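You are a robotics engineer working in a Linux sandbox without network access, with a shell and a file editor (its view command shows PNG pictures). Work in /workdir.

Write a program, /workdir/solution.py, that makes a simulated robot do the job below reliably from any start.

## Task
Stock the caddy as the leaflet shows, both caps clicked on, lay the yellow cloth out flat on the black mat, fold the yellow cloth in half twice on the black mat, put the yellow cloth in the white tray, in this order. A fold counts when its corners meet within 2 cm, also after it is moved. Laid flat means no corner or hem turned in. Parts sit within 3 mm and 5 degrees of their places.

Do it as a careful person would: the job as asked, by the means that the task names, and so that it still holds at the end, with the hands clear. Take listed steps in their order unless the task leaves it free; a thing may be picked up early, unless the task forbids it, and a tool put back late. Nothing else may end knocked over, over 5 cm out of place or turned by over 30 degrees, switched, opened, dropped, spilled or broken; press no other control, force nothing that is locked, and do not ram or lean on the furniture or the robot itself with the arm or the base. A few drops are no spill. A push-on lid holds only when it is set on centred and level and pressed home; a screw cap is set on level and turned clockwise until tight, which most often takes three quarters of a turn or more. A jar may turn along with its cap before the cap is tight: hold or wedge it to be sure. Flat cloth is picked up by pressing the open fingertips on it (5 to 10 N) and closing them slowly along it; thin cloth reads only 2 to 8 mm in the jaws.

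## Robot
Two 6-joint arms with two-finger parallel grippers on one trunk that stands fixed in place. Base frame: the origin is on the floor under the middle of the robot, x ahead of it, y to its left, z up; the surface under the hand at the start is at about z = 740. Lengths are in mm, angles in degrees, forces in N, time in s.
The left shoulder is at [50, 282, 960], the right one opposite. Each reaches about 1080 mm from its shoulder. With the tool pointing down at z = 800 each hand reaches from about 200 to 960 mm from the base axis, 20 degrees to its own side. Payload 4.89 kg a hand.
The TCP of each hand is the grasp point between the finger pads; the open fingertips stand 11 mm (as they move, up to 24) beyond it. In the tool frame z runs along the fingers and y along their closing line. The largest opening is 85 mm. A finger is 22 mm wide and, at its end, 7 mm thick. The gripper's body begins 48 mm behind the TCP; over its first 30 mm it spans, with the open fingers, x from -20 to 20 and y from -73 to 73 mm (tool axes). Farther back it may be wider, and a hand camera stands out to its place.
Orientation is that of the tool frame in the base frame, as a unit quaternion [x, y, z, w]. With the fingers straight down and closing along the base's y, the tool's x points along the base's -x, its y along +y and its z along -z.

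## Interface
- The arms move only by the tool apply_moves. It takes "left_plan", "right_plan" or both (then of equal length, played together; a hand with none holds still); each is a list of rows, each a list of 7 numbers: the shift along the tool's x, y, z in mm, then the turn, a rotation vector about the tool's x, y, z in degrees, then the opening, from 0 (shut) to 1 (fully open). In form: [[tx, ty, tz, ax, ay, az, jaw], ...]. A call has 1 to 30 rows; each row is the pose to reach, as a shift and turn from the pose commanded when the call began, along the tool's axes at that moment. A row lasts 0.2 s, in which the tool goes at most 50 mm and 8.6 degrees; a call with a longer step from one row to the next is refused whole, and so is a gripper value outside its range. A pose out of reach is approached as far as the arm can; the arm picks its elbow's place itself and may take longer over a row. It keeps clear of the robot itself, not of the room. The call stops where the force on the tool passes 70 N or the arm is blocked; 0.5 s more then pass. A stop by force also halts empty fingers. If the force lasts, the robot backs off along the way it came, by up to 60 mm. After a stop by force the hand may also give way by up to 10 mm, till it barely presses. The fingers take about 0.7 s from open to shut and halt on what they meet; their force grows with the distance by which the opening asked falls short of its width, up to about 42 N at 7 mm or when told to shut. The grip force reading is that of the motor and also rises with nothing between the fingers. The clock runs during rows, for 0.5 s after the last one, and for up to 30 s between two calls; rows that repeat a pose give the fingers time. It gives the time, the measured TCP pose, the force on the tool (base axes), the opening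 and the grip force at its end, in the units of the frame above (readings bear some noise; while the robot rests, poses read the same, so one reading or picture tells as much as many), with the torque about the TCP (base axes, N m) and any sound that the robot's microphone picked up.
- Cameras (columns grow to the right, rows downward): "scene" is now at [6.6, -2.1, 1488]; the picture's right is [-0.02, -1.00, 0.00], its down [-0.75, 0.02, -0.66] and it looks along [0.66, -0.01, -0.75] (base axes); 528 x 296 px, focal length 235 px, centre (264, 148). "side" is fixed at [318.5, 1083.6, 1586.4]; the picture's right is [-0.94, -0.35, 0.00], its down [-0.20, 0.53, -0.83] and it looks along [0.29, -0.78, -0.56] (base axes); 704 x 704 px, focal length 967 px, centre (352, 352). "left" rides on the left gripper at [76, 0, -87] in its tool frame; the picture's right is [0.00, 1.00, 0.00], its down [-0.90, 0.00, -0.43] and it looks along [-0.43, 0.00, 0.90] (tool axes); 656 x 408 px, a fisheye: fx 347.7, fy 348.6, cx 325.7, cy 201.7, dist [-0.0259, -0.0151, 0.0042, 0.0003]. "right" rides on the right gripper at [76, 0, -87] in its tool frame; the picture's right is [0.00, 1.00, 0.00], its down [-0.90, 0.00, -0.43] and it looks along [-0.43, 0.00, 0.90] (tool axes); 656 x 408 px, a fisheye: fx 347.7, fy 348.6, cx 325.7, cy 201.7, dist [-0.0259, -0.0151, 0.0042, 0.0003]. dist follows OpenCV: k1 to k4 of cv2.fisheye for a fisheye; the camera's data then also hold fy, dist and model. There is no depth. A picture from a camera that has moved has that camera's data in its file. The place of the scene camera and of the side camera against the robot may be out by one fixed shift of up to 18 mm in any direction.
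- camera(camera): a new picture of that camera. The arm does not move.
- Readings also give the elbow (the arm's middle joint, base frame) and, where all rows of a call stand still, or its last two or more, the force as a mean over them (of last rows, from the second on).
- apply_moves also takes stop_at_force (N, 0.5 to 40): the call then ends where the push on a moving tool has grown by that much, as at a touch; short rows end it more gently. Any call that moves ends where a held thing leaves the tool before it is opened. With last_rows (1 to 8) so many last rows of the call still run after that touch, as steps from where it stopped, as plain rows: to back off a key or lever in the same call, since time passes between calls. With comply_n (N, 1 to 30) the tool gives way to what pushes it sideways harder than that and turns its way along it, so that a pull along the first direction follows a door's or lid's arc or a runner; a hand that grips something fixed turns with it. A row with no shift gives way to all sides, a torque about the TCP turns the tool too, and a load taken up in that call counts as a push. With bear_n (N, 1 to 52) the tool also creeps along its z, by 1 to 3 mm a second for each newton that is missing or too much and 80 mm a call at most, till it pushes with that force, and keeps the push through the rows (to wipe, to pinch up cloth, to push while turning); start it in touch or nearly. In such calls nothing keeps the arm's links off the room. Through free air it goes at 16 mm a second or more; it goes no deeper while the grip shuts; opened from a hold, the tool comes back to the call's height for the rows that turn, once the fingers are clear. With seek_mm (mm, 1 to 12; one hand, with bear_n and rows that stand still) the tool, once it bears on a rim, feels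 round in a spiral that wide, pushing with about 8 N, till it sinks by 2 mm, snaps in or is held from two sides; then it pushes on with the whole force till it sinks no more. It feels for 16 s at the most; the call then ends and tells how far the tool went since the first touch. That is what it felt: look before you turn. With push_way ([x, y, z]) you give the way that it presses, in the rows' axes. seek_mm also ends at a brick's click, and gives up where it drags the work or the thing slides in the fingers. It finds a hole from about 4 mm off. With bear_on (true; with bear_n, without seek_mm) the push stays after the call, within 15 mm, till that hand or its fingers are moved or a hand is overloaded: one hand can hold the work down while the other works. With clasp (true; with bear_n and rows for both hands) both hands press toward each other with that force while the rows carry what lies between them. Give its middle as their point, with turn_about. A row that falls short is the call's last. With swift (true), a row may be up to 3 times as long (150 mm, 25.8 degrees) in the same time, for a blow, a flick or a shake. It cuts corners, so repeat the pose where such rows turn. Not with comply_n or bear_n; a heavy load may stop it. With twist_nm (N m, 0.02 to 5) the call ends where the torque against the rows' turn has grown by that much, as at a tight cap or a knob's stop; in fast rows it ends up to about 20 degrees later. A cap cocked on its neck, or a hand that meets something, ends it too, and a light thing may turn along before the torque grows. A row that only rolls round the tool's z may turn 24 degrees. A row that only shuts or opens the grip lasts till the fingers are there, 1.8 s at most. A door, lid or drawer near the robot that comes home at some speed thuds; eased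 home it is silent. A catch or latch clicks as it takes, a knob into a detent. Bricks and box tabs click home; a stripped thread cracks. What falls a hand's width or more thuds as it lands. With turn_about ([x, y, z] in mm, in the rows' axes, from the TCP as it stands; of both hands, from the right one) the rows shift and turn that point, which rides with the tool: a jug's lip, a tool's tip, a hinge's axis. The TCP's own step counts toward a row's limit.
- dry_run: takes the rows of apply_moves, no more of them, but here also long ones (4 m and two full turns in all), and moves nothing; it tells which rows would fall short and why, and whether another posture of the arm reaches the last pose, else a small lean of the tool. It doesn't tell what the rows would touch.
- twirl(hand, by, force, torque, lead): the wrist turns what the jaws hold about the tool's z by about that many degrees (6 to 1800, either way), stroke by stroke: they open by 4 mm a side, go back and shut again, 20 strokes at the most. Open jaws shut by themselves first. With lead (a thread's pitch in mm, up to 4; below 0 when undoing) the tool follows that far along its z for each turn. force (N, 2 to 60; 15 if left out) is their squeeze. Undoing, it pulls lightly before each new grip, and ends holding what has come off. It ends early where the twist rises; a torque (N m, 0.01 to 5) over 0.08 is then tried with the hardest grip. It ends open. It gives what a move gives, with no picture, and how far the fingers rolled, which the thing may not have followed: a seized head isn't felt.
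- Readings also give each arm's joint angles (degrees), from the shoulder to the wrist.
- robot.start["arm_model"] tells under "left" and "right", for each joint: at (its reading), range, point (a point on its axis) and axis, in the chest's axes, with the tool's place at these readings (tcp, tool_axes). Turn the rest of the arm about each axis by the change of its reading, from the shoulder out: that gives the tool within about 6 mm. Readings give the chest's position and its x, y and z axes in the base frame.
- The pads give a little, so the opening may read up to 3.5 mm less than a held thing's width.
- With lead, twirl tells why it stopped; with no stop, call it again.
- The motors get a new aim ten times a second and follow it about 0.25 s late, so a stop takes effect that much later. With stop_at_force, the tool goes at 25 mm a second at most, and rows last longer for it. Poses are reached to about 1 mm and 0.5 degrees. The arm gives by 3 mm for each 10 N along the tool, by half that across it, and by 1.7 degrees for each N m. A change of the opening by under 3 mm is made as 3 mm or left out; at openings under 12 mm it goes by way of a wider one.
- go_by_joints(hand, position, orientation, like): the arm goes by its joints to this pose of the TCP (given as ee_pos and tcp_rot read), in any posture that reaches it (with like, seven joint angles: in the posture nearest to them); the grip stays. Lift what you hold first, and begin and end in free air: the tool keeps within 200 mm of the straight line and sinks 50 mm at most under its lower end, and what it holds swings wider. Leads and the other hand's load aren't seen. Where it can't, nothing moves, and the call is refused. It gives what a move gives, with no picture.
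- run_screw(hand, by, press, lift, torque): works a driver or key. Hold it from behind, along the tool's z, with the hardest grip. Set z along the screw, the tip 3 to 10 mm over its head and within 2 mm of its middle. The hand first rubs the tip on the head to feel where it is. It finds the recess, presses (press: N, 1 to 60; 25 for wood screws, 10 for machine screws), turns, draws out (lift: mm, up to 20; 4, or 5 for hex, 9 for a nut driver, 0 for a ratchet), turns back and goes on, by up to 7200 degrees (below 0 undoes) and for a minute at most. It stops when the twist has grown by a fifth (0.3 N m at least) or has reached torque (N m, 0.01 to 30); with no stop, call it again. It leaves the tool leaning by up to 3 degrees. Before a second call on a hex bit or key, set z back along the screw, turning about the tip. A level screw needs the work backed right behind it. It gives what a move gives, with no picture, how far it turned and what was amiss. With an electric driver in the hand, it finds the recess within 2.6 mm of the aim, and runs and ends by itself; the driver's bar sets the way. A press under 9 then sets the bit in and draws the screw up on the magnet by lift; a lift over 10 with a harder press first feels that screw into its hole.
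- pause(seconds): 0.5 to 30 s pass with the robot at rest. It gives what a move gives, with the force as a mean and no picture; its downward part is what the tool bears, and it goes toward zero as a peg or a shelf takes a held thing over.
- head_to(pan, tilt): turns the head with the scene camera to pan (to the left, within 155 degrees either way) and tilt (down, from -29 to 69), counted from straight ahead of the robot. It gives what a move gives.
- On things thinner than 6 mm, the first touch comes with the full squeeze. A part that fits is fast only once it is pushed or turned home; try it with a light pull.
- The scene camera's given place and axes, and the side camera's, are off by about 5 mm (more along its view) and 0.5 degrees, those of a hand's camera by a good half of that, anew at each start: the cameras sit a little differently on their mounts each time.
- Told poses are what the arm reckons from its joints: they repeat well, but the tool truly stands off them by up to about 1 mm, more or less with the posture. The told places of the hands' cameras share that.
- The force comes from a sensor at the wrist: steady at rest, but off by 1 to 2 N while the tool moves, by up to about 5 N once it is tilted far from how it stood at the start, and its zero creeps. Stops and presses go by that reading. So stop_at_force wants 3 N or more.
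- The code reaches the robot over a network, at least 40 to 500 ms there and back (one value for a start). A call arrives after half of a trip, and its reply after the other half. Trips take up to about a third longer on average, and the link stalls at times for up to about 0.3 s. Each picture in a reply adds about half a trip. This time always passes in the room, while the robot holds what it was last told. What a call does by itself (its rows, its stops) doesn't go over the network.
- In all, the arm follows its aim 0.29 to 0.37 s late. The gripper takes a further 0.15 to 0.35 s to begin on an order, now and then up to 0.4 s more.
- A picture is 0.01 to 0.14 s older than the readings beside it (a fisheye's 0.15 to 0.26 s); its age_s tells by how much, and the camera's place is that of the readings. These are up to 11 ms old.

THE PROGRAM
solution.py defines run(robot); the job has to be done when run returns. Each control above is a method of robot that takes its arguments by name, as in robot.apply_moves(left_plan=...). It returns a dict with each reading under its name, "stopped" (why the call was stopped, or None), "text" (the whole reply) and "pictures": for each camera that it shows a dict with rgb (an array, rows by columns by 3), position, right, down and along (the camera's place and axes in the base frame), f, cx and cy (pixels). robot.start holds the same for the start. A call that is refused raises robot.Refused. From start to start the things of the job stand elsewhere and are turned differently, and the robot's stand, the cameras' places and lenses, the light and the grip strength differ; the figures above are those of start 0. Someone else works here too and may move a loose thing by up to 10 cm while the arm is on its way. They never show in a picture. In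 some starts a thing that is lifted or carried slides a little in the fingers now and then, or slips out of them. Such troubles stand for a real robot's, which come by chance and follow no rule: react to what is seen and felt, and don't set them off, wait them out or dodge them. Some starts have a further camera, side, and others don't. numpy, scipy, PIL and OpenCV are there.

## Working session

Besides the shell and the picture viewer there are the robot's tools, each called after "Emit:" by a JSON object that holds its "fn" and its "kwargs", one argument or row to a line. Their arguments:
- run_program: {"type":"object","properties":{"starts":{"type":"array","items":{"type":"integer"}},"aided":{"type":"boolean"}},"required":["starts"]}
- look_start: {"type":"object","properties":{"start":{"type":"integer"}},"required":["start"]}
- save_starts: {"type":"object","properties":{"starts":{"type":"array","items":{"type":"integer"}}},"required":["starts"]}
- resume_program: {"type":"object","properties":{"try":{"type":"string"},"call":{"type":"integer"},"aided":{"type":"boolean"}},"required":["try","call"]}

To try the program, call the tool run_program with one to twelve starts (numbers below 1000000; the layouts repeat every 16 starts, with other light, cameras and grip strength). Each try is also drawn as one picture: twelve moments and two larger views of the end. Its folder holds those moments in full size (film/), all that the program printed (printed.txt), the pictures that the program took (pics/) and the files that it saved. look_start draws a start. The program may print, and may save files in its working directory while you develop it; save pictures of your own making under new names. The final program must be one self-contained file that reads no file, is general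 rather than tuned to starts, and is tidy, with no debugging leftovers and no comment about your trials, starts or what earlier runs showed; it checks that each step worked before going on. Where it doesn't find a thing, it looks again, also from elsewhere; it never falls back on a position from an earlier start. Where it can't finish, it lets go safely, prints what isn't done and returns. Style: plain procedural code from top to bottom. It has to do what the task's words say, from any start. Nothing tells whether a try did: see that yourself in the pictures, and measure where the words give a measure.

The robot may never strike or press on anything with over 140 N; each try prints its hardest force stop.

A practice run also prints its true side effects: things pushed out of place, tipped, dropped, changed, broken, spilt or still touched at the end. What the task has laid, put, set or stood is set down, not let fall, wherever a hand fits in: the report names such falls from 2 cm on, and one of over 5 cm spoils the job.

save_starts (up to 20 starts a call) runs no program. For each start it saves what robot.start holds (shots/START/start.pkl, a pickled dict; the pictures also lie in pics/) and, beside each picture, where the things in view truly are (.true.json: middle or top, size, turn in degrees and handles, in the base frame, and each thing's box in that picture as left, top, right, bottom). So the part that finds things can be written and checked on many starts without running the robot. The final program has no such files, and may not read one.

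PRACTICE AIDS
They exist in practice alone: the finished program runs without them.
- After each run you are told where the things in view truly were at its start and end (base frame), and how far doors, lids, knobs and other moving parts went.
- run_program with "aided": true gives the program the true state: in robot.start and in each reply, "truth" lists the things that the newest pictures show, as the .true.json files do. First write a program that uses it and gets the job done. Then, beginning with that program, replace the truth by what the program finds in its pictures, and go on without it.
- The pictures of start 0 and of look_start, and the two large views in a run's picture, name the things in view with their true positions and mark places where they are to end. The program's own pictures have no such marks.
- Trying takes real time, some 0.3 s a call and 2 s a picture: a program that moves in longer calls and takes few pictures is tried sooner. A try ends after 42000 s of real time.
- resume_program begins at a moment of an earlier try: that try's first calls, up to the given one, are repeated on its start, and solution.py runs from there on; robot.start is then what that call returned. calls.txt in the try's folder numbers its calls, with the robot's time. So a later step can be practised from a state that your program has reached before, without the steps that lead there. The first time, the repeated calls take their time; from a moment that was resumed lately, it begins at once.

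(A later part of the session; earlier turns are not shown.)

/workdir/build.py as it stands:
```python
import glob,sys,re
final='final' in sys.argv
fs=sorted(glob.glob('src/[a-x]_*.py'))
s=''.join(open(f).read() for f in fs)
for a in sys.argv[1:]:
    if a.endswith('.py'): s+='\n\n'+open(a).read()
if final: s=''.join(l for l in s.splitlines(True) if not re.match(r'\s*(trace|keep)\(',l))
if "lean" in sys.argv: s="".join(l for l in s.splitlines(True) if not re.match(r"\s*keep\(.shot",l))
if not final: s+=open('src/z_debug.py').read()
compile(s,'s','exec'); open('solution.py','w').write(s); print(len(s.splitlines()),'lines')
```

```bash
cd /workdir && grep -hE "REL [0-9]|approached|meet" runs/14[123]_start1014/log.txt | cut -c1-170
```

```text
  # REL 10 14 80 24 8 0 0 tipz 4.1 [0.02, -0.02, -0.01] [5.0, 2.2, 9.9] lag 1 [[0, 0], [-2, 5], [0, 0]] [1, 0, 16, 2]
  # REL 10 14 30 40 -25 0 0 tipz 3.5 [-0.14, -0.01, 0.01] [5.0, 2.6, 10.2] lag 4 [[1, 0], [-3, -1], [0, -1]] [1, 0, 18, 2]
  # REL 10 14 66 46 0 0 15 tipz 4.9 [-0.14, 0.23, 0.06] [1.1, 1.3, 1.5] lag 7 [[0, 0], [-38, -11], [-24, -8]] [1, 0, 13, 0]
```

```bash
cd /workdir && ls src && wc -l src/* && cat src/h_edge.py
```

```text
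a_head.py
b_motion.py
c_vision.py
d_parts.py
e_caddy.py
f_outline.py
g_handle.py
h_edge.py
i_spread.py
j_fold.py
x_main.py
z_debug.py
  100 src/a_head.py
   79 src/b_motion.py
  280 src/c_vision.py
  152 src/d_parts.py
  348 src/e_caddy.py
  133 src/f_outline.py
  150 src/g_handle.py
  143 src/h_edge.py
  259 src/i_spread.py
  111 src/j_fold.py
   36 src/x_main.py
   54 src/z_debug.py
 1845 total


# ---------------------------------------------------------------- taking the cloth at the table's edge
# A pinch from above would crease the hems and could miss a layer, so the jaws take all layers by their faces.

TABLE_EDGE = -MAT_HALF[0] - 10  # in the mat's frame
OVERHANG = 22.0
TILT = 35.0  # how far the hands lean toward the robot to get under it
SCOOP = (-34, -26, -16, -5, 11), (-4, -5, -9, -7, 1)  # the lower fingertip's way up past the edge: its z and its x
TOW_POINT = 46.0  # how far inside its leading side the cloth is pressed when it is towed


def side_by_side(middle, yaw, lean, span=100.0):
    """Poses of both hands back to back, with their fingertips either side of a point, leaning back from yaw."""
    left = at(toward(yaw + 90), 0)
    poses = {}
    for hand, side in SIDE.items():
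        axes = turn(-lean * left) @ tips_at(middle, yaw - 90 * side, max(16 - span / 10, -6) * side * left[:2])[1]
        poses[hand] = middle + span / 2 * side * left - axes[:, 2] * tip(0), axes
    return poses


def cramped(poses):
    """Whether a wrist would come too near to its own shoulder."""
    return any(length((place - 265 * axes[:, 2])[:2] - ARM_BASE[hand]) < 292 for hand, (place, axes) in poses.items())


def lane_of(mat):
    """The stretch of the table's edge, in the mat's frame, at which the cloth is taken."""
    roomy = [y for y in range(-70, 131, 5)
             if not cramped(side_by_side(at(on_mat(mat, TABLE_EDGE - OVERHANG, y), MAT), heading(mat[1][:, 0]), TILT))]
    if not roomy:
        raise Stuck("there is no room for the hands at the table's edge")
    return roomy[0], min(roomy[-1], roomy[0] + 80)


def tow(robot, outline, tracks, opening=66.0, holder=None):
    """Press the fingertips on the cloth and slide it, all its layers as one, through each hand's places and yaws."""
    grips = {hand: (place - opening / 2 * toward(yaw + 90), toward(yaw + 90), yaw) for hand, ((place, yaw), *_) in tracks.items()}
    *_, hand = tracks
    if not (hover(robot, grips, opening, 0) and still_there(look(robot, hand), outline, grips[hand][0])):
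        return False
    press_cloth(robot, grips, 6 if holder else 10)
    ways = {hand: [(at(place, pose(hand)[0][2] - 1.5 * bool(holder)), down(yaw)) for place, yaw in track] for hand, track in tracks.items()}
    if not holder:
        return go_through(robot, ways, step=14, settle=1, bear_n=10)
    ways[holder] = [(pose(holder)[0] + at(place - tracks[hand][0][0], 0),) for place, _ in tracks[hand]]
    return go_through(robot, ways, step=14, settle=1)


def tow_to_edge(robot, room, outline, quad):
    """Turn the quad's first side toward the robot and bring it over the table's edge. True if the hands got there.

    Limp cloth follows only where it is pressed: the open cloth at both near corners, the folded strip at both ends.
    """
    mat, (width, extent) = room["mat"], sides_of(quad)[:2]
    first = heading(quad[0] - quad[1]) - 90
    by, reach = wrap(heading(mat[1][:, 0]) - first), extent / 2 - TOW_POINT
    if width > 220:
        spots, drift = {"left": (-reach, 100, 0), "right": (-reach, -100, 0)}, 0
    elif extent > 220:
        spots, drift = {"left": (-reach, 0, 0), "right": (reach, 0, 180)}, -by
    else:
        spots, drift = {"right": (-reach, 0, 0)}, by
    x, y = in_mat(mat, quad.mean(0))
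    back, aside = x - (TABLE_EDGE - OVERHANG + extent / 2), np.clip(y + drift, *room["lane"]) - y
    course = [(on_mat(mat, x - back * t ** 2, y + aside * t * (2 - t)), first + by * t) for t in np.linspace(0, 1, 10)]
    return tow(robot, outline, {hand: [(middle + ahead * toward(yaw) + left * toward(yaw + 90), yaw + twist) for middle, yaw in course]
                                for hand, (ahead, left, twist) in spots.items()})


def take_by_faces(robot, mat, poses, thick=False, outline=None):
    """Get a finger of each hand under the overhang, raise it and shut the jaws on it. True if all hands then hold it.

    The poses have the shut fingertips at the table's edge.
    """
    def lower_tips_at(x, z, opening=80.0, wider=0):
        return {hand: (place + mat[1] @ [x, wider * SIDE[hand], z] + axes @ [0, np.sign(axes[2, 1]) * opening / 2, tip(0) - tip(opening)], axes, opening)
                for hand, (place, axes) in poses.items()}

    def creep(*spots):
        return go_through(robot, through([lower_tips_at(*spot) for spot in spots]), step=5, stop_at_force=6)

    rise(robot, poses, 900)
    if not go_through(robot, through([lower_tips_at(60, 110, wider=40), lower_tips_at(-32, 25)])):
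        return False
    if outline is not None and not still_there(look(robot, "right"), outline, poses["right"][0]):
        return False
    if not creep((-28, -20)):
        return False
    creep((-26, -34), (-4, -34))
    keep("shot", [look(robot, hand) for hand in list(poses)[-1:]])
    # The upper fingertips keep close over the cloth, so that its corners can't flop over as they are raised.
    top, clear = (8, 20) if thick else (4, 7)
    spots = [(np.interp(z, *SCOOP), z, np.clip((clear - z) / np.sin(np.radians(TILT)), 12, 80))
             for z in np.linspace(-34, top, 17)]
    if not play(robot, through([lower_tips_at(*spot) for spot in spots]), stop_at_force=8):
        jaws(robot, poses, 50)
        creep((-32, 25))
        return False
    play(robot, through([lower_tips_at(*spots[-1][:2], opening) for opening in [*np.arange(spots[-1][2] - 7, 12, -7), 0, 0, 0, 0, 0]]))
    keep("shot", [look(robot, hand) for hand in list(poses)[-1:]])
    return all(has_cloth(hand) for hand in poses)


def take_side(robot, mat, outline):
    """Take the side that overhangs the table's edge with both hands, next to its corners."""
    x, y = in_mat(mat, outline).T
    right, left = np.sort(y[np.abs(x - TABLE_EDGE - 5) < 5])[[0, -1]]
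    folded = left - right < 220
    inset, span = (21, 100) if folded else (13, left - right - 26)
    poses = side_by_side(at(on_mat(mat, TABLE_EDGE, left - inset - span / 2), MAT), heading(mat[1][:, 0]), TILT, span)
    return take_by_faces(robot, mat, poses, folded, outline)


def side_to_take(mat, outline):
    """The cloth's corners, beginning with the side to take: the near one, or the left one if a fresh fold lies near."""
    quad = quad_toward(outline, mat[1][:2, 0])
    width, extent = sides_of(quad)[:2]
    fresh_fold = extent < 220 and (width > 220 or in_mat(mat, quad[0])[0] > TABLE_EDGE + 60)
    return np.roll(quad, 1, 0) if fresh_fold else quad


def take_at_edge(robot, room, outline):
    """Bring a side of the cloth over the table's edge and take it. Gives where the cloth's corners lay, or None."""
    mat = room["mat"]
    quad = side_to_take(mat, outline)
    width, extent = sides_of(quad).reshape(2, 2).mean(0)
    for _ in range(5):
        # An overhang droops and a creased hem stands up, so the corners of that side are reckoned from the other two.
        quad[:2] = quad[:1:-1] + (extent if extent < 220 else CLOTH + 5) * unit(quad[:2].sum(0) - quad[2:].sum(0))
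        overhang = TABLE_EDGE - in_mat(mat, quad[:2])[:, 0]
        trace("edge", overhang, in_mat(mat, quad[:2].mean(0))[1], room["lane"])
        if overhang.min() < OVERHANG - 9 or overhang.max() > OVERHANG + 12:
            if not tow_to_edge(robot, room, outline, quad):
                break
        elif take_side(robot, mat, outline):
            return quad
        outline = stand_back(robot, mat)
        quad = quad_toward(outline, mat[1][:2, 0])
        if abs(sides_of(quad)[2] - width) > 20:
            break
    return None
```

```bash
cd /workdir && cat x_e16.py && cat v16.sh && cat mk.py && cat x_lib.py && ls runs* 2>/dev/null | tail -20; ls
```

```text
def T_(robot, cam="scene"):
    return {t["name"]: t for t in robot.camera(camera=cam)["truth"]}

def run(robot):
    note(robot.start)
    for hand in HANDS: asked[hand] = FULL
    T = T_(robot); first = T["black mat"]["yaw"]  # way from the leading side into the packet
    def state():
        c = T_(robot)["yellow cloth"]; k = np.array(c["own_corners"])
        F = np.array([toward(first), toward(first + 90)])
        return np.array(c["centre"][:2]), np.c_[(k - k[0])[:, :2] @ F.T, k[:, 2] - 743], k.mean(0)[:2]
    centre, before, stack = state(); trace("REL start", before.round().astype(int).tolist())
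    for force, step, opening, point, mode, side, spin, tilt in VARIANTS:
        first = heading(stack - centre) - 135
        centre, before, stack = state()
        a, l = toward(first), toward(first + 90)
        course = [(centre - 90 * a * t * (2 - t) - 90 * l * t ** 2, first + 90 * t) for t in np.linspace(0, 1, 10)]
        twist = wrap(first + 45, 180) - 45 - first + spin
        track = [(m - (72 - point) * toward(y) + side * toward(y + 90), y + twist) for m, y in course]
        place, yaw = track[0]
        hover(robot, {"right": (place - opening / 2 * toward(yaw + 90), toward(yaw + 90), yaw)}, opening, 0)
        if tilt: go(robot, "right", pose("right")[0] + 3 * UP, down(yaw, tilt))
        press_cloth(robot, ["right"], force)
        z = pose("right")[0][2]; tq = now["right_ft_torque"]
        ways = {"right": [(at(p, z - 0.5 * (mode == "pos")), down(y, tilt)) for p, y in track]}
        go_through(robot, ways, step=step, settle=1, **({} if mode == "pos" else dict(bear_n=force)))
        f = now["right_force"]
        lift_off(robot, ["right"], 830)
        first += 90
        centre, after, stack = state()
        trace("REL", force, step, opening, point, side, spin, tilt, "tipz %.1f" % (z - tip(opening) - MAT), tq, f, "lag %.0f" % wrap(first + 135 - heading(stack - centre)), (after - before)[1:, :2].round().astype(int).tolist(), after[:, 2].astype(int).tolist())

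VARIANTS = [(10, 14, 66, 46, "bear", 0, 0, 15)]
#!/bin/bash
sed -i "s/^VARIANTS = .*/VARIANTS = [$1]/" x_e16.py; python3 build.py x_e16.py >/dev/null
import sys,re,subprocess,glob
run,x=sys.argv[1:3]; S=[]
for d in glob.glob('runs/%s*'%run):
    L=[l for l in open(d+'/log.txt') if l.startswith('  # mat')]
    P=[[list(map(float,g.split())) for g in re.findall(r'\[([^]]*)\]',l)] for l in L]
    if len(L)>1: S.append((P[0][0][:2],float(L[0].split(']')[1].split()[0]),P[0][1],P[1][1],P[0][2],P[1][2]))
open('x_tmp.py','w').write(open('x_lib.py').read()+'\nSETUP = %r\n'%(S,)+open(x).read())
subprocess.run(['python3','build.py','x_tmp.py'])
V = dict(face=13, sink=1.5, less=4, tries=1, bite=36, l1=[[4, 15], [1, -6]], l2=[[3, 22], [5, -19]], over=0, xs=[-4, -5, -9, -7, 1], zs=[-34, -26, -16, -5, 11], **{'in': 52})
def begin(robot):
    note(robot.start)
    T = {t["name"]: t for t in robot.camera(camera="scene")["truth"]}
    m, yaw, ml, mr, nl, nr = min(SETUP, key=lambda s: length(np.array(s[0]) - T["black mat"]["top"][:2]))
    for hand in HANDS:
        asked[hand] = min(now[hand + "_width"], FULL) if now[hand + "_width"] > 11 else 0
    mount.update(left=np.array(ml), right=np.array(mr)); neutral.update(left=np.array(nl), right=np.array(nr))
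    mat = [np.array([*m, 742.]), turn(UP * yaw)]
    caddy = (np.array(T["cleaning caddy"]["centre"]), turn(UP * T["cleaning caddy"]["yaw"]))
    t = T["white tray"]
    return dict(mat=mat, caddy=caddy, tray=(np.array(t.get("top", t.get("centre"))), turn(UP * wrap(t["yaw"], 90))), lane=lane_of(mat), middle=(at(on_mat(mat, np.clip(620 - mat[0][0], -60, 45), lane_of(mat)[0] + 20), MAT), mat[1]))

def truth(robot, cam="right"):
    T = {t["name"]: t for t in robot.camera(camera=cam)["truth"]}
    return np.array(T["yellow cloth"]["own_corners"]) if "yellow cloth" in T else None

def peek(robot, what, hand="left"):
    T = {t["name"]: t for t in robot.camera(camera=hand)["truth"]}
    if "yellow cloth" in T:
        c = np.array(T["yellow cloth"]["own_corners"]); trace("REL", what, c[1, :2].astype(int).tolist(), (c - [*c[1, :2], 743]).astype(int).tolist())

def nudge(robot, hand, place, by, force=5, opening=0):
    way = unit(by)
    grip = (np.array(place, float), left_of(way), wrap(heading(way), 180))
    hover(robot, {hand: grip}, opening, 0)
    play(robot, {hand: [(*pose(hand), opening)] * 9}, bear_n=force)
    p, a = pose(hand)
    play(robot, {hand: [(p + at(by, 0) * s, a, opening) for s in (.2, .4, .6, .8, 1, 1)]}, bear_n=force)
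    rise(robot, [hand], 830, step=15)
135_start1012
135_start1013
135_start1014
135_start1015
135_start1016
135_start1017
135_start1018
135_start1019
135_start1020
135_start1021
135_start1022
135_start1023
136_start1014
137_start1014
138_start1014
139_start1014
140_start1014
141_start1014
142_start1014
143_start1014
M17.pkl
audit.py
build.py
ch.py
crop.py
cs.sh
cz.py
dev.py
e.sh
ed.py
ex.py
fake.py
fs.sh
hp.py
kin.py
last.sh
lg.sh
lib0.py
lst.py
m0.npy
mk.py
mont.py
oc.py
om.py
pics
pk.py
pst.py
rs.sh
runs
setv.sh
sh.sh
shots
solution.py
solution_118.py
solution_135.py
src
src_old1
src_old10
src_old11
src_old2
src_old3
src_old4
src_old5
src_old6
src_old7
src_old8
src_old9
stages.py
start0
summ.py
sv.py
t1.py
t10.py
t11.py
t12.py
t13.py
t14.py
t15.py
t16.py
t17.py
t18.py
t19.py
t2.py
t20.py
t21.py
t22.py
t23.py
t24.py
t25.py
t26.py
t27.py
t28.py
t29.py
t3.py
t30.py
t31.py
t32.py
t33.py
t34.py
t35.py
t36.py
t4.py
t5.py
t6.py
t7.py
t8.py
t9.py
top.py
tr.py
v
v16.sh
var.sh
x_cloth.py
x_drop.py
x_e1.py
x_e10.py
x_e11.py
x_e12.py
x_e13.py
x_e14.py
x_e15.py
x_e16.py
x_e17.py
x_e2.py
x_e3.py
x_e4.py
x_e5.py
x_e6.py
x_e7.py
x_e8.py
x_e9.py
x_edge.py
x_flip.py
x_lib.py
x_mid.py
x_p2.py
x_tmp.py
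```

```bash
cd /workdir && cat src/a_head.py src/b_motion.py src/f_outline.py
```

```text
"""Stock the cleaning caddy, then lay the yellow cloth flat, fold it twice and put it in the tray."""
import cv2
import numpy as np
from scipy.optimize import least_squares
from scipy.spatial.transform import Rotation

TABLE = 740.0
MAT = 742.0
UP = np.array([0.0, 0.0, 1.0])
HANDS = ("left", "right")
SIDE = {"left": 1, "right": -1}
ARM_BASE = {hand: np.array([60.0, 420.0 * side]) for hand, side in SIDE.items()}
WRIST_OFFSET = 133.0
FULL = 85.0  # widest opening of the jaws
CAMERA = np.array([76.0, 0.0, -87.0])  # place of a hand's camera in its tool frame

now = {}    # the latest readings
asked = {}  # the opening last asked of each hand, mm
mount = {}  # how each hand's camera sits off its told place: shift in mm, turn in degrees
neutral = {}  # the mat's colour in each hand's camera, which all other colours are judged against


class Stuck(Exception):
    """A step of the job can't be finished."""


# ---------------------------------------------------------------- geometry

def unit(v):
    v = np.asarray(v, float)
    return v / np.maximum(np.linalg.norm(v, axis=-1, keepdims=True), 1e-9)


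def length(v):
    return np.linalg.norm(v, axis=-1)


def heading(v):
    return np.degrees(np.arctan2(v[1], v[0]))


def toward(angle):
    a = np.radians(angle)
    return np.stack([np.cos(a), np.sin(a)], -1)


def wrap(angle, period=360):
    return (angle + period / 2) % period - period / 2


def at(xy, z):
    """Points with the given plan position at height z."""
    xy = np.asarray(xy, float)[..., :2]
    return np.concatenate([xy, np.broadcast_to(z, xy.shape[:-1])[..., None]], -1)


def turn(rotvec):
    return Rotation.from_rotvec(np.array(rotvec, float), degrees=True).as_matrix()


def rotvec(matrix):
    return Rotation.from_matrix(matrix).as_rotvec(degrees=True)


def swing(a, b):
    """The shortest turn that takes direction a to direction b."""
    axis = np.cross(a, b)
    return turn(unit(axis) * np.degrees(np.arctan2(length(axis), np.dot(a, b))))


def down(yaw, pitch=0.0):
    """Tool pointing down. Its camera looks toward yaw, and a negative pitch leans the fingers that way."""
    return turn(UP * yaw) @ turn([0, pitch, 0]) @ np.diag([-1.0, 1.0, -1.0])


def middle_yaw(hand, place):
    """The yaw at which the wrist is in the middle of its range when the tool points down at this place."""
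    out = np.asarray(place)[:2] - ARM_BASE[hand]
    return heading(out) + SIDE[hand] * np.degrees(np.arcsin(min(1, WRIST_OFFSET / length(out))))


def lean_and_yaw(hand, place, axes):
    lean = swing(-UP, axes[:, 2])
    middle = middle_yaw(hand, place)
    return np.r_[rotvec(lean), middle + wrap(heading(-(lean.T @ axes)[:, 0]) - middle)]


def overreach(hand, place, pointing=-UP):
    """By how much a place of the TCP, with the fingers pointing this way, is out of reach."""
    return length(place - 265 * (pointing + UP) - at(ARM_BASE[hand], 670)) - 912


def tip(opening):
    """How far the fingertips stand beyond the TCP."""
    return np.sqrt(57.15 ** 2 - (opening / 2 - 5.8) ** 2) - 32.8


def ramp(value, zero, one):
    return np.clip((value - zero) / (one - zero), 0, 1)


# ---------------------------------------------------------------- moving

def pose(hand, readings=now):
    return np.array(readings[hand + "_ee_pos"], float), Rotation.from_quat(readings[hand + "_tcp_rot"]).as_matrix()


def note(reply):
    now.clear()
    now.update(reply)


def fell_short(reply):
    return any("approached as far" in key for key in reply)


def as_rows(path, place, axes):
    return [[*map(float, (p - place) @ axes), *map(float, rotvec(axes.T @ a)), float(w / FULL)] for p, a, w in path]


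def play(robot, paths, **options):
    """Run one path of (place, axes, opening) a hand. True if it ran to its end."""
    for first in range(0, len(next(iter(paths.values()))), 30):
        plans = {hand + "_plan": as_rows(path[first:first + 30], *(path[first - 1][:2] if first else pose(hand)))
                 for hand, path in paths.items()}
        asked.update({hand: path[:first + 30][-1][2] for hand, path in paths.items()})
        note(robot.apply_moves(**plans, **options))
        if now["stopped"] or fell_short(now):
            return False
    return True


def go_through(robot, ways, step=45, ease=1, settle=0, **options):
    """Take each hand through its list of goals (place, axes, opening); what is None or left out stays as it is."""
    knots, openings = {}, dict(asked)
    for hand, goals in ways.items():
        state = [*pose(hand), asked[hand]]
        knots[hand] = []
        for goal in [(), *goals]:
            state = [old if new is None else new for old, new in zip(state, (*goal, None, None, None))]
            knots[hand].append(np.r_[state[0], lean_and_yaw(hand, *state[:2])])
        openings[hand] = state[2]
    spans = np.diff(list(knots.values()), axis=1)
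    rows = np.maximum(length(spans[..., :3]) / step, (length(spans[..., 3:6]) + np.abs(spans[..., 6])) / 8.2).max(0)
    times = np.r_[0, np.cumsum(rows + 1e-6)]
    count = int(np.ceil(times[-1]))
    ticks = times[-1] * np.r_[np.cumsum(np.convolve(np.ones(count) / count, np.ones(ease) / ease)), np.ones(settle)]
    paths = {}
    for hand in ways:
        states = np.transpose([np.interp(ticks, times, column) for column in np.transpose(knots[hand])])
        paths[hand] = [(v[:3], turn(v[3:6]) @ down(v[6]), openings[hand]) for v in states]
    return play(robot, paths, **options)


def go_all(robot, goals, **options):
    return go_through(robot, {hand: [goal] for hand, goal in goals.items()}, **options)


def go(robot, hand, place=None, axes=None, opening=None, **options):
    return go_all(robot, {hand: (place, axes, opening)}, **options)


def shift(robot, hand, by, **options):
    return go(robot, hand, pose(hand)[0] + by, **options)


def rise(robot, hands, z, **options):
    low = {hand: (at(pose(hand)[0], z),) for hand in hands if pose(hand)[0][2] < z - 3}
    return not low or go_all(robot, low, **options)


def jaws(robot, hands, opening):
    return play(robot, {hand: [(*pose(hand), opening)] for hand in hands})


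def park(robot, hands):
    rise(robot, hands, 900)
    go_all(robot, {hand: ([430, 440 * SIDE[hand], 1000], down(0), FULL) for hand in hands})



# ---------------------------------------------------------------- seeing the cloth

CLOTH = 290.0  # the length of its sides


def left_of(v):
    return np.stack([-v[..., 1], v[..., 0]], -1)


def area_of(outline):
    return cv2.contourArea(np.float32(outline), True)


def depth_in(outline, point):
    """How far a point lies inside an outline; negative outside."""
    return cv2.pointPolygonTest(np.float32(outline), (float(point[0]), float(point[1])), True)


def trace_outline(views, low, high, z=MAT + 2):
    """The cloth's outline in plan, anticlockwise with a point every 2 mm, and whether all of it was in view."""
    grid = at(plan_grid(low, high, 1.5), z)
    seen = sum(shown(view, grid) for view in views)
    weights = [shown(view, grid) * unit(view["position"] - grid)[..., 2] ** 16 for view in views]
    yellow = sum(w * colour_at(view, "yellow", grid) for w, view in zip(weights, views)) / (sum(weights) + 1e-12)
    blobs = cv2.findContours(np.uint8(cv2.GaussianBlur(yellow, (0, 0), 0.7).T > 0.5), cv2.RETR_EXTERNAL, cv2.CHAIN_APPROX_NONE)[0]
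    cells = max(blobs, key=cv2.contourArea)[:, 0] if blobs else None
    if cells is None or cv2.contourArea(cells) < 900:
        return None, False
    whole = (cv2.erode(np.uint8(seen > 0.5), np.ones((7, 7)))[tuple(cells.T)] == 0).sum() < 4
    points = np.mean([np.roll(grid[tuple(cells.T)][:, :2], k, 0) for k in (-1, 0, 1)], 0)
    points = points if area_of(points) > 0 else points[::-1]
    along = np.r_[0, np.cumsum(length(np.diff(points, axis=0)))]
    return np.transpose([np.interp(np.arange(0, along[-1], 2), along, column) for column in points.T]), whole


def see_cloth(robot, mat, hand="right"):
    """The cloth's outline, from as many views as it takes to see all of it."""
    views, outline = [], None
    for x, y, pitch in ((-170, 50 * SIDE[hand], 5), (-10, 70 * SIDE[hand], 0), (50, -330, -12), (-170, -330, 5), (-60, 150, -10)):
        if hand == "right" or y > -200:
            rise(robot, [hand], 900)
            views.append(look_from(robot, hand, at(on_mat(mat, x, y), 1170), 0, pitch))
            outline, whole = trace_outline(views, mat[0][:2] - [330, 600], mat[0][:2] + [560, 450])
            if whole and len(views) > 1:
                break
    if outline is None:
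        raise Stuck("the yellow cloth was not found")
    trace("outline", len(views), whole, area_of(outline) / CLOTH ** 2, in_mat(mat, outline).min(0), in_mat(mat, outline).max(0))
    keep("outline", (views, outline))
    return outline


def corners_of(outline):
    """The outline's sharp corners: their index, place, the ways of the sides before and after, and their angle."""
    before, after = np.roll(outline, 18, 0) - outline, np.roll(outline, -18, 0) - outline
    angles = (heading(before.T) - heading(after.T)) % 360
    sharpest = angles <= np.min([np.roll(angles, k) for k in range(-12, 13)], 0)
    corners = []
    for i in np.flatnonzero(sharpest & (angles < 128)):
        sides = [outline[(i + way * np.arange(6, 31)) % len(outline)] for way in (-1, 1)]
        back, ahead = (unit(side[-8:].mean(0) - side[:8].mean(0)) for side in sides)
        corners.append(dict(index=i, place=outline[i], back=back, ahead=ahead, angle=(heading(back) - heading(ahead)) % 360))
    return corners


def stretch_of(outline, first, last):
    return outline[np.arange(first, first + (last - first) % len(outline) + 1) % len(outline)]


def quad_of(outline):
    """The corners, anticlockwise, of the four-sided figure whose sides best follow the outline."""
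    corners = cv2.boxPoints(cv2.minAreaRect(np.float32(outline))).astype(float)
    corners = corners if area_of(corners) > 0 else corners[::-1]
    ends = [length(outline - corner).argmin() for corner in corners]
    lines = []
    for k in range(4):
        side = stretch_of(outline, ends[k], ends[(k + 1) % 4])
        if len(side) < 20:
            return corners
        way, point = cv2.fitLine(np.float32(side[4:-4]), cv2.DIST_HUBER, 0, 0.01, 0.01).reshape(2, 2)
        lines.append(np.r_[left_of(way), -left_of(way) @ point])
    meets = np.cross(np.roll(lines, 1, 0), lines)
    return meets[:, :2] / meets[:, 2:] if np.abs(meets[:, 2]).min() > 0.5 else corners


def quad_toward(outline, way):
    """The outline's four corners, anticlockwise, beginning with the two that lie farthest back along a way."""
    quad = quad_of(outline)
    return np.roll(quad, -((quad + np.roll(quad, -1, 0)) @ way).argmin(), 0)


def sides_of(quad):
    return length(np.roll(quad, -1, 0) - quad)


def turned_in(outline):
    """How far the worst corner or hem falls short of the outline's four-sided figure."""
    quad = quad_of(outline)
    hems = np.linspace(quad, np.roll(quad, -1, 0), 21)[4:-4].reshape(-1, 2)
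    trace("flat?", area_of(outline) / CLOTH ** 2, sides_of(quad), max(-depth_in(outline, p) for p in hems), np.array([-depth_in(outline, p) for p in quad]))
    return max(-depth_in(outline, point) for point in [*quad, *hems])


def on_the_mat(mat, outline):
    return outside_box(in_mat(mat, outline), *MAT_HALF).max() < -3


def lies_flat(outline, leeway=12):
    """Whether the whole cloth is spread out, with no corner or hem turned in. A tip that curls up looks a little short."""
    return turned_in(outline) < leeway and area_of(outline) > 0.96 * CLOTH ** 2 and sides_of(quad_of(outline)).min() > CLOTH - leeway


def lies_folded(outline, folds):
    """Whether the outline is that of the cloth folded in half so often. Layers that are askew make it too large."""
    quad = quad_of(outline)
    halves = CLOTH / 2 + 3
    surplus = np.sort(sides_of(quad)) - [halves, halves, *[CLOTH if folds == 1 else halves] * 2]
    ragged = max(abs(depth_in(quad, point)) for point in outline)
    blunt = max(-depth_in(outline, corner) for corner in quad)
    trace("folded?", folds, surplus, ragged, blunt)
    return -20 < surplus.min() and surplus.max() < 18 and ragged < 16 and blunt < 20


def still_there(view, outline, place):
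    """Whether the cloth near a place still lies as the outline has it."""
    spots = plan_grid(place[:2] - 70, place[:2] + 71, 10).reshape(-1, 2)
    depths = np.array([depth_in(outline, spot) for spot in spots])
    telling = (np.abs(depths) > 12) & (shown(view, at(spots, MAT)) > 0.9)
    agree = ((colour_at(view, "yellow", at(spots, MAT)) > 0.4) == (depths > 0))[telling]
    trace("still there", agree.mean(), len(agree))
    return agree.sum() >= 0.8 * len(agree)
```

```bash
cd /workdir && cat src/g_handle.py src/j_fold.py src/x_main.py src/z_debug.py build.py
```

```text
# ---------------------------------------------------------------- handling the cloth

TRAY_HALF = 102.5
TRAY_RIM = 764.0
BITE = 42.0  # how much cloth a pinch gathers into the jaws


def tray_pattern(xy):
    out = outside_box(xy, TRAY_HALF, TRAY_HALF)
    return np.where((out > -30) & (out < 12), -np.sign(out), 0)


def tray_in(views, near):
    """The middle of the tray's rim and its axes, or None if the views don't show it near that place."""
    spot, yaw, score = match_plan(views, "white", TRAY_RIM, near - 280, near + 280, tray_pattern, 170, range(-44, 46, 2), 3)
    trace("tray", spot, yaw, score)
    return (at(spot, TRAY_RIM), turn(UP * yaw)) if score > 0.5 else None


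def find_tray(robot, mat):
    for x, y in ((-70, -365), (-130, -440), (20, -300)):
        spot = on_mat(mat, x, y)
        for _ in range(2):
            rise(robot, ["right"], 900)
            tray = tray_in([look_from(robot, "right", at(spot, 1120), 0, 22)], spot)
            if tray is None:
                break
            if length(tray[0][:2] - spot) < 50:
                return tray
            spot = tray[0][:2]
    raise Stuck("the white tray was not found")


def off_caddy(room, points):
    return outside_box(in_mat(room["caddy"], points), *CADDY_HALF)


def awkwardness(room, hand, points):
    """How far points lie out of a hand's reach, off the table or too near to what stands on it."""
    x, y = in_mat(room["mat"], points).T
    off_rim = np.abs(outside_box(in_mat(room["tray"], points), TRAY_HALF, TRAY_HALF))
    limits = [overreach(hand, at(points, 840)), -MAT_HALF[0] + 12 - x, x - np.where(y > -330, 220, 300), -480 - y,
              4 * (30 - off_rim), 4 * (60 - off_caddy(room, points))]
    return np.maximum(limits, 0).sum(0)


def fingertips(hand):
    place, axes = pose(hand)
    return place + axes[:, 2] * tip(0)


def tips_at(point, yaw, lean=(0.0, 0.0)):
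    """The pose with the shut fingertips at a point and the hand leaning toward lean, whose length is in degrees."""
    axes = turn(at(left_of(np.asarray(lean, float)), 0)) @ down(yaw)
    return point - axes[:, 2] * tip(0), axes


def grip_at(room, anchor, outward, liked=50):
    """A way to set the fingers on the cloth: the inner one at anchor, the outer one outward of it, and the yaw."""
    yaw = liked + wrap(heading(outward) + 90 - liked, 180)
    room_for_camera = [off_caddy(room, anchor + 20 * outward + side * CAMERA[0] * toward(yaw)) for side in (-1, 1)]
    return anchor, outward, yaw + 180 * (room_for_camera[0] < min(35, room_for_camera[1]))


def stance(grip, opening, z, drop):
    """The goal that has the inner fingertip over the grip's anchor at height z, and the outer one lower by drop."""
    anchor, outward, yaw = grip
    axes = tips_at(np.zeros(3), yaw, outward * np.degrees(drop / max(opening + 7, 23)))[1]
    return at(anchor, z) - axes[:, 2] * tip(opening) + axes[:, 1] * np.sign(axes[:2, 1] @ outward) * opening / 2, axes, opening


def hover(robot, grips, opening, drop):
    """Bring the fingers down to just over the cloth. True if nothing was in the way."""
    high = 900 if any(length(pose(hand)[0][:2] - grip[0]) > 90 for hand, grip in grips.items()) else 830
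    rise(robot, grips, high)
    ways = {hand: [stance(grip, opening, z, drop) for z in (high - 25, high - 35, MAT + 50)] for hand, grip in grips.items()}
    if not go_through(robot, ways, settle=1):
        return False
    go_all(robot, {hand: stance(grip, opening, MAT + 12, drop) for hand, grip in grips.items()}, step=5, stop_at_force=6)
    return all(pose(hand)[0][2] - tip(opening) < MAT + 18 for hand in grips)


def press_cloth(robot, hands, force):
    """Bear on the cloth till the fingertips have flattened it and sink no further."""
    for rows in (9, 4, 4, 4, 4):
        before = {hand: pose(hand)[0][2] for hand in hands}
        play(robot, {hand: [(*pose(hand), asked[hand])] * rows for hand in hands}, bear_n=force)
        if all(before[hand] - pose(hand)[0][2] < 0.6 and now[hand + "_force"][2] > force / 2 for hand in hands):
            break


def work_fingers(robot, grips, openings, drop):
    """Press the fingers on the cloth and take them through these openings, while the inner ones stay in their places."""
    first = openings[0]
    press_cloth(robot, grips, 7)
    levels = {hand: pose(hand)[0][2] - stance(grip, first, 0, drop)[0][2] for hand, grip in grips.items()}
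    trace("levels", np.array(list(levels.values())) - MAT)
    play(robot, {hand: [stance(grip, opening, levels[hand], drop) for opening in openings] for hand, grip in grips.items()}, bear_n=7)


def has_cloth(hand):
    return asked[hand] == 0 and now[hand + "_width"] > 0.1


def pinch(robot, outline, grips, drop=0.5):
    """Gather the cloth outward of each anchor into the jaws. True if all hands then hold it."""
    todo, opening = grips, BITE
    for _ in range(2):
        if not hover(robot, todo, opening, drop):
            return False
        if todo is grips and not all(still_there(look(robot, hand), outline, grip[0]) for hand, grip in grips.items()):
            return False
        work_fingers(robot, todo, [*np.linspace(opening, 12, int(opening / 6)), 0, 0, 0, 0], drop)
        go_all(robot, {hand: (pose(hand)[0] + 12 * UP,) for hand in todo}, step=5)
        keep("shot", [look(robot, hand) for hand in todo])
        todo = {hand: (anchor - 8 * outward, outward, yaw) for hand, (anchor, outward, yaw) in todo.items() if not has_cloth(hand)}
        opening += 12
        if not todo:
            break
    return all(has_cloth(hand) for hand in grips)


def lift_off(robot, hands, z=830):
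    """Raise open hands clear of the cloth. Cloth that drops off a finger stops the move, which is then taken up again."""
    for _ in range(3):
        if rise(robot, hands, z, step=20):
            break


def through(stations):
    """The way of each hand through stations that give the goals of all."""
    return {hand: [station[hand] for station in stations] for hand in stations[0]}


def carry(robot, ways, **options):
    """Take the cloth through way points. True if the hands got there and still hold it."""
    return go_through(robot, ways, **options) and all(has_cloth(hand) for hand in ways)


def leave_cloth(robot, mat, hands):
    """Bring whatever cloth these hands may hold down to the table, open them and lift them clear."""
    shut = [hand for hand in hands if asked[hand] == 0]
    if shut:
        over_table = {hand: pose(hand)[0] + mat[1][:, 0] * max(0, -195 - in_mat(mat, fingertips(hand))[0]) for hand in shut}
        go_all(robot, {hand: (at(place, min(place[2], 860)),) for hand, place in over_table.items()}, ease=2)
        go_all(robot, {hand: (at(place, min(place[2], 790)),) for hand, place in over_table.items()}, step=5, stop_at_force=5)
        jaws(robot, shut, 50)
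    lift_off(robot, hands, 900)


# ---------------------------------------------------------------- folding and putting away

# Where a corner comes to lie from the left and the right fingertips that let it go: ahead (besides the overhang) and left.
FIRST_LANDING = (9, 11), (1, -9)
SECOND_LANDING = (2, 17), (4, -19)


def corner_at(robot, hand, guess, outward):
    """Where a corner of the cloth lies by now, as the camera of a hand near it shows."""
    outline, _ = trace_outline([look(robot, hand)], guess - 70, guess + 70, MAT + 1)
    if outline is None:
        return guess
    corner = outline[(outline @ outward).argmax()]
    trace("corner", hand, corner, corner - guess)
    return corner if length(corner - guess) < 35 else guess


def fold_in_half(robot, room, outline):
    """One side goes over onto the opposite one. Past the top of the arc, each hand takes aim at its own corner."""
    quad = take_at_edge(robot, room, outline)
    if quad is None:
        return
    way, span = left_of(unit(quad[2] - quad[3])), span_now()
    starts = np.array([fingertips(hand)[:2] for hand in HANDS])
    overhang = TABLE_EDGE - in_mat(room["mat"], quad[:2])[:, :1]
    landing = overhang * way + np.array(FIRST_LANDING if span > 220 else SECOND_LANDING) @ [way, left_of(way)]
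    outward = np.array([side * left_of(way) for side in SIDE.values()])

    def arc(corners, angles):
        ends = corners - landing
        stations = []
        for a in angles:
            left, right = (starts + ends - np.cos(a) * (ends - starts)) / 2
            apart = min(length(left - right), span + 7 * (span > 220))
            middle = (left + right) / 2 if span > 220 else left + apart / 2 * unit(right - left)
            stations.append(side_by_side(at(middle, MAT + 11 + 70 * np.sin(a)), heading(left - right) - 90, np.interp(a, [0.7, 2.6], [TILT, -15]), apart))
        return carry(robot, through(stations), step=25, ease=2, settle=1)

    if arc(quad[:1:-1], np.linspace(0.35, 2.1, 6)):
        corners = np.array([corner_at(robot, *aim) for aim in zip(HANDS, quad[:1:-1], way + outward)])
        if arc(corners, np.linspace(2.45, np.pi, 3)):
            keep("shot", [look(robot, "right")])
            jaws(robot, HANDS, 45)


def over_tray(tray, x, z):
    """Poses of both hands over the tray, leaning toward the robot as their reach needs and their shoulders allow."""
    for lean in (25, 30, 20, 35, 15, 40, 10, 45, 5, 50, 0, 55, 60):
        poses = side_by_side(at(on_mat(tray, x, 0), MAT + z), heading(tray[1][:, 0]), lean)
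        if not cramped(poses) and all(overreach(hand, place, axes[:, 2]) < 0 for hand, (place, axes) in poses.items()):
            return poses
    raise Stuck("the white tray is out of reach")


def hang_over_tray(robot, room):
    """Lift the cloth and bring it over the tray, wherever that is by then. True if it hangs there."""
    mat = room["mat"]
    held = (fingertips("left") + fingertips("right")) / 2
    lift = [side_by_side(held + mat[1] @ [x, 0, z], heading(mat[1][:, 0]), lean) for x, z, lean in ((25, 70, 25), (100, 175, 15))]
    if not carry(robot, through(lift), step=25, ease=3):
        return False
    keep("shot", [look(robot, hand) for hand in HANDS])
    for _ in range(3):
        if not carry(robot, through([over_tray(room["tray"], 30, 185)]), step=25, ease=4, settle=2):
            return False
        before = room["tray"]
        room["tray"] = tray_in([look(robot, hand) for hand in HANDS], before[0][:2]) or before
        if length(room["tray"][0] - before[0]) < 15:
            break
    return True


def put_away(robot, room, outline):
    """Take the folded cloth by its hems, let it hang, and lay it into the tray with its crease first."""
    room["tray"] = find_tray(robot, room["mat"])
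    if take_at_edge(robot, room, outline) is not None and hang_over_tray(robot, room):
        laying = [over_tray(room["tray"], x, z) for x, z in ((74, 160), (74, 120), (8, 82), (-25, 44), (-37, 14))]
        if carry(robot, through(laying), step=15, ease=3):
            jaws(robot, HANDS, 36)
            away = [room["tray"][1] @ [x, 0, z] for x, z in ((-20, 3), (-30, 30), (-10, 90))]
            go_through(robot, {hand: [(pose(hand)[0] + step,) for step in away] for hand in HANDS}, step=10)


def in_tray(tray, outline):
    return outside_box(in_mat(tray, outline), TRAY_HALF, TRAY_HALF).max() < -1


def fold_and_put_away(robot, mat, caddy):
    """Each step is judged by how the cloth lies after it. After a spoilt one the cloth is laid out afresh."""
    lane = lane_of(mat)
    middle = at(on_mat(mat, np.clip(620 - mat[0][0], -60, 45), lane[0] + 20), MAT), mat[1]
    room = dict(mat=mat, caddy=caddy, tray=find_tray(robot, mat), lane=lane, middle=middle, tries=0)
    outline, folds = see_cloth(robot, mat), 0
    for _ in range(24):
        if folds == 0:
            outline = spread_cloth(robot, room, outline)
        trace("DO", ["fold1", "fold2", "tray"][folds])
        if folds < 2:
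            fold_in_half(robot, room, outline)
        else:
            put_away(robot, room, outline)
        outline = stand_back(robot, mat)
        if folds < 2 and lies_folded(outline, folds + 1) and on_the_mat(mat, outline):
            folds += 1
        elif not (folds and lies_folded(outline, folds)):
            folds = 0
        elif in_tray(room["tray"], outline):
            return
    raise Stuck("the cloth could not be folded and put in the tray")


# ---------------------------------------------------------------- the job

def empty_hands(robot, mat):
    """Set down whatever the hands hold and take them clear."""
    if any(holds(name) for name in PARTS):
        spot = on_mat(mat, *FREE_SPOT)
        rise(robot, ["left"], 940)
        go(robot, "left", at(spot, 940))
        come_down(robot, at(spot, MAT + 25), CARRY)
        let_go(robot)
    leave_cloth(robot, mat, [hand for hand in HANDS if has_cloth(hand)])
    park(robot, HANDS)


def run(robot):
    note(robot.start)
    for hand in HANDS:
        asked[hand], mount[hand] = FULL, np.zeros(6)
    mat, undone = None, ["stocking the caddy", "laying out the cloth, folding it and putting it in the tray"]
    try:
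        park(robot, ["right"])
        mat = find_mat(robot, "left")
        caddy = stock_caddy(robot, mat)
        undone.pop(0)
        park(robot, ["left"])
        find_mat(robot, "right")
        fold_and_put_away(robot, mat, caddy)
        print("Done.")
    except (Stuck, robot.Refused) as trouble:
        print("Stopped: %s. Not done: %s." % (trouble, "; ".join(undone)))
    try:
        empty_hands(robot, mat)
    except robot.Refused as trouble:
        print("The hands could not be taken clear:", trouble)


import pickle as _pk, time as _time, sys as _sys
np.set_printoptions(precision=2, suppress=True, linewidth=220)
_log = []
_n = [0]
_C = []
def _w(*a):
    with open('log.txt', 'a') as f: f.write(' '.join('%.2f' % x if isinstance(x, (float, np.floating)) else str(x).replace('\n', '') for x in a) + '\n')
def trace(*a): _w('  #', *a)
def keep(name, obj):
    if name == 'outline' and _C:
        c = np.array(_C[0]['own_corners']); _w('  # TRUE', c.astype(int).tolist(), _C[0]['lies_open'], _C[0]['top_z'], 'CENTRE', *((obj[1].min(0) + obj[1].max(0)) / 2 if obj[1] is not None else (0, 0)), 'gaps', sorted(round(float(length(c[i] - c[j]))) for i in range(4) for j in range(i)))
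    if name == 'outline' and obj[1] is not None:
        views, o = obj; c = (o.min(0) + o.max(0)) / 2; g = at(plan_grid(c - 230, c + 230, 1.0)[:460, :460], MAT + 2)
        w = [shown(v, g) * unit(v['position'] - g)[..., 2] ** 16 + 1e-12 for v in views]
        im = (sum(a[..., None] * sample(v['rgb'], project(v, g)) for a, v in zip(w, views)) / sum(w)[..., None]).astype(np.uint8)
        for p in o[::3]: cv2.circle(im, tuple(np.round(p - c + 230).astype(int)[::-1].tolist()), 0, (255, 0, 0), -1)
        cv2.imwrite('o%03d.png' % _n[0], im[::-1, ::-1, ::-1])
_T0 = _time.time()
LIMIT = 9000
class _Spy:
    def __init__(self, robot): self.r = robot; self.start = robot.start; self.Refused = robot.Refused; self.T = {}
    def __getattr__(self, name):
        f = getattr(self.r, name)
        def call(**k):
            if _time.time() - _T0 > LIMIT: raise Stuck('time')
            t0 = _time.time(); r = f(**k); _n[0] += 1
            fr = _sys._getframe(1); names = []
            while fr and fr.f_code.co_name != 'run': names.append(fr.f_code.co_name); fr = fr.f_back
            who = '/'.join([n for n in names if n not in ('play', 'go_all', 'go', 'look', 'look_from')][:2][::-1])
            if name == 'camera':
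                p = r['pictures'][k['camera']]
                _pk.dump((dict(p, rgb=None), r.get('truth'), {a: b for a, b in now.items() if a not in ('pictures', 'arm_model')}, dict(mount), dict(neutral)), open('%03d_%s.pkl' % (_n[0], k['camera']), 'wb'))
                new = []
                for t in r.get('truth') or []:
                    if t['name'] == 'yellow cloth': _C[:] = [t]; v = (np.array(t['own_corners']).astype(int).tolist(), t['lies_open'], t['top_z'])
                    elif 'tilt' in t: v = ([int(x) for x in t['centre']], t['tilt'])
                    else: continue
                    if self.T.get(t['name']) != v: new.append((t['name'], *v))
                    self.T[t['name']] = v
                _w(_n[0], 'CAM', k['camera'], who, *new)
            elif name != 'dry_run':
                hs = [h for h in HANDS if h + '_plan' in k] or HANDS
                _w(_n[0], who, len(k.get(hs[0] + '_plan', [])), 't%.0f' % r['time_s'], '%.0fs' % (_time.time() - t0),
                   *['%s %s F%s w%s g%.0f' % (h[0], r[h + '_ee_pos'], [round(x) for x in r[h + '_force']], r[h + '_width'], r[h + '_finger_force']) for h in hs],
                   (r['stopped'] or '')[11:75], r.get('heard', ''), *[a[:40] for a in r if 'approached' in a or 'meet' in a])
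            return r
        return call
_run = run
def run(robot):
    t0 = _time.time()
    _run(_Spy(robot))
    _w('real time', _time.time() - t0)
import glob,sys,re
final='final' in sys.argv
fs=sorted(glob.glob('src/[a-x]_*.py'))
s=''.join(open(f).read() for f in fs)
for a in sys.argv[1:]:
    if a.endswith('.py'): s+='\n\n'+open(a).read()
if final: s=''.join(l for l in s.splitlines(True) if not re.match(r'\s*(trace|keep)\(',l))
if "lean" in sys.argv: s="".join(l for l in s.splitlines(True) if not re.match(r"\s*keep\(.shot",l))
if not final: s+=open('src/z_debug.py').read()
compile(s,'s','exec'); open('solution.py','w').write(s); print(len(s.splitlines()),'lines')
```

```bash
cd /workdir && sed -n 285,345p runs/135_start1022/calls.txt | cut -c1-170; echo; sed -n 290,330p runs/135_start1014/calls.txt | cut -c1-170
```

```text
285 615.3 s camera
286 618.6 s apply_moves
287 620.1 s apply_moves
288 624.1 s apply_moves
289 625.3 s apply_moves
290 627.0 s apply_moves
291 630.4 s apply_moves
292 636.0 s apply_moves
293 636.1 s camera
294 638.2 s apply_moves
295 638.3 s camera
296 641.0 s apply_moves
297 641.1 s camera
298 643.9 s apply_moves
299 644.0 s camera
300 649.5 s apply_moves
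301 649.6 s camera
302 652.2 s apply_moves
303 654.6 s apply_moves
304 658.7 s apply_moves
305 660.7 s apply_moves
306 663.9 s apply_moves
307 664.0 s camera
308 664.1 s camera
309 666.2 s apply_moves
310 668.4 s apply_moves
311 670.5 s apply_moves
312 674.4 s apply_moves
313 678.0 s apply_moves
314 678.1 s camera
315 680.3 s apply_moves
316 680.4 s camera
317 683.5 s apply_moves
318 683.6 s camera
319 688.2 s apply_moves
320 690.5 s apply_moves
321 690.6 s camera
322 693.3 s apply_moves
323 694.8 s apply_moves
324 698.8 s apply_moves
325 700.0 s apply_moves
326 701.8 s apply_moves
327 702.7 s apply_moves
328 704.9 s apply_moves
329 705.0 s camera
330 707.1 s apply_moves
331 707.2 s camera
332 710.0 s apply_moves
333 710.1 s camera
334 712.9 s apply_moves
335 713.0 s camera
336 718.5 s apply_moves
337 718.6 s camera
338 721.4 s apply_moves
339 723.8 s apply_moves
340 727.9 s apply_moves
341 729.9 s apply_moves
342 732.9 s apply_moves
343 737.8 s apply_moves
344 737.9 s camera
345 738.1 s camera

290 616.4 s apply_moves
291 620.5 s apply_moves
292 621.8 s apply_moves
293 623.5 s apply_moves
294 626.6 s apply_moves
295 632.2 s apply_moves
296 632.2 s camera
297 634.4 s apply_moves
298 634.4 s camera
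299 637.1 s apply_moves
300 637.2 s camera
301 640.0 s apply_moves
302 640.0 s camera
303 645.4 s apply_moves
304 645.4 s camera
305 648.2 s apply_moves
306 650.6 s apply_moves
307 654.7 s apply_moves
308 656.6 s apply_moves
309 659.8 s apply_moves
310 659.8 s camera
311 660.0 s camera
312 662.0 s apply_moves
313 664.6 s apply_moves
314 666.7 s apply_moves
315 670.2 s apply_moves
316 673.8 s apply_moves
317 673.9 s camera
318 676.0 s apply_moves
319 676.0 s camera
320 679.1 s apply_moves
321 679.2 s camera
322 683.7 s apply_moves
323 686.0 s apply_moves
324 686.1 s camera
325 688.8 s apply_moves
326 690.3 s apply_moves
327 694.2 s apply_moves
328 695.4 s apply_moves
329 697.1 s apply_moves
330 698.1 s apply_moves
```

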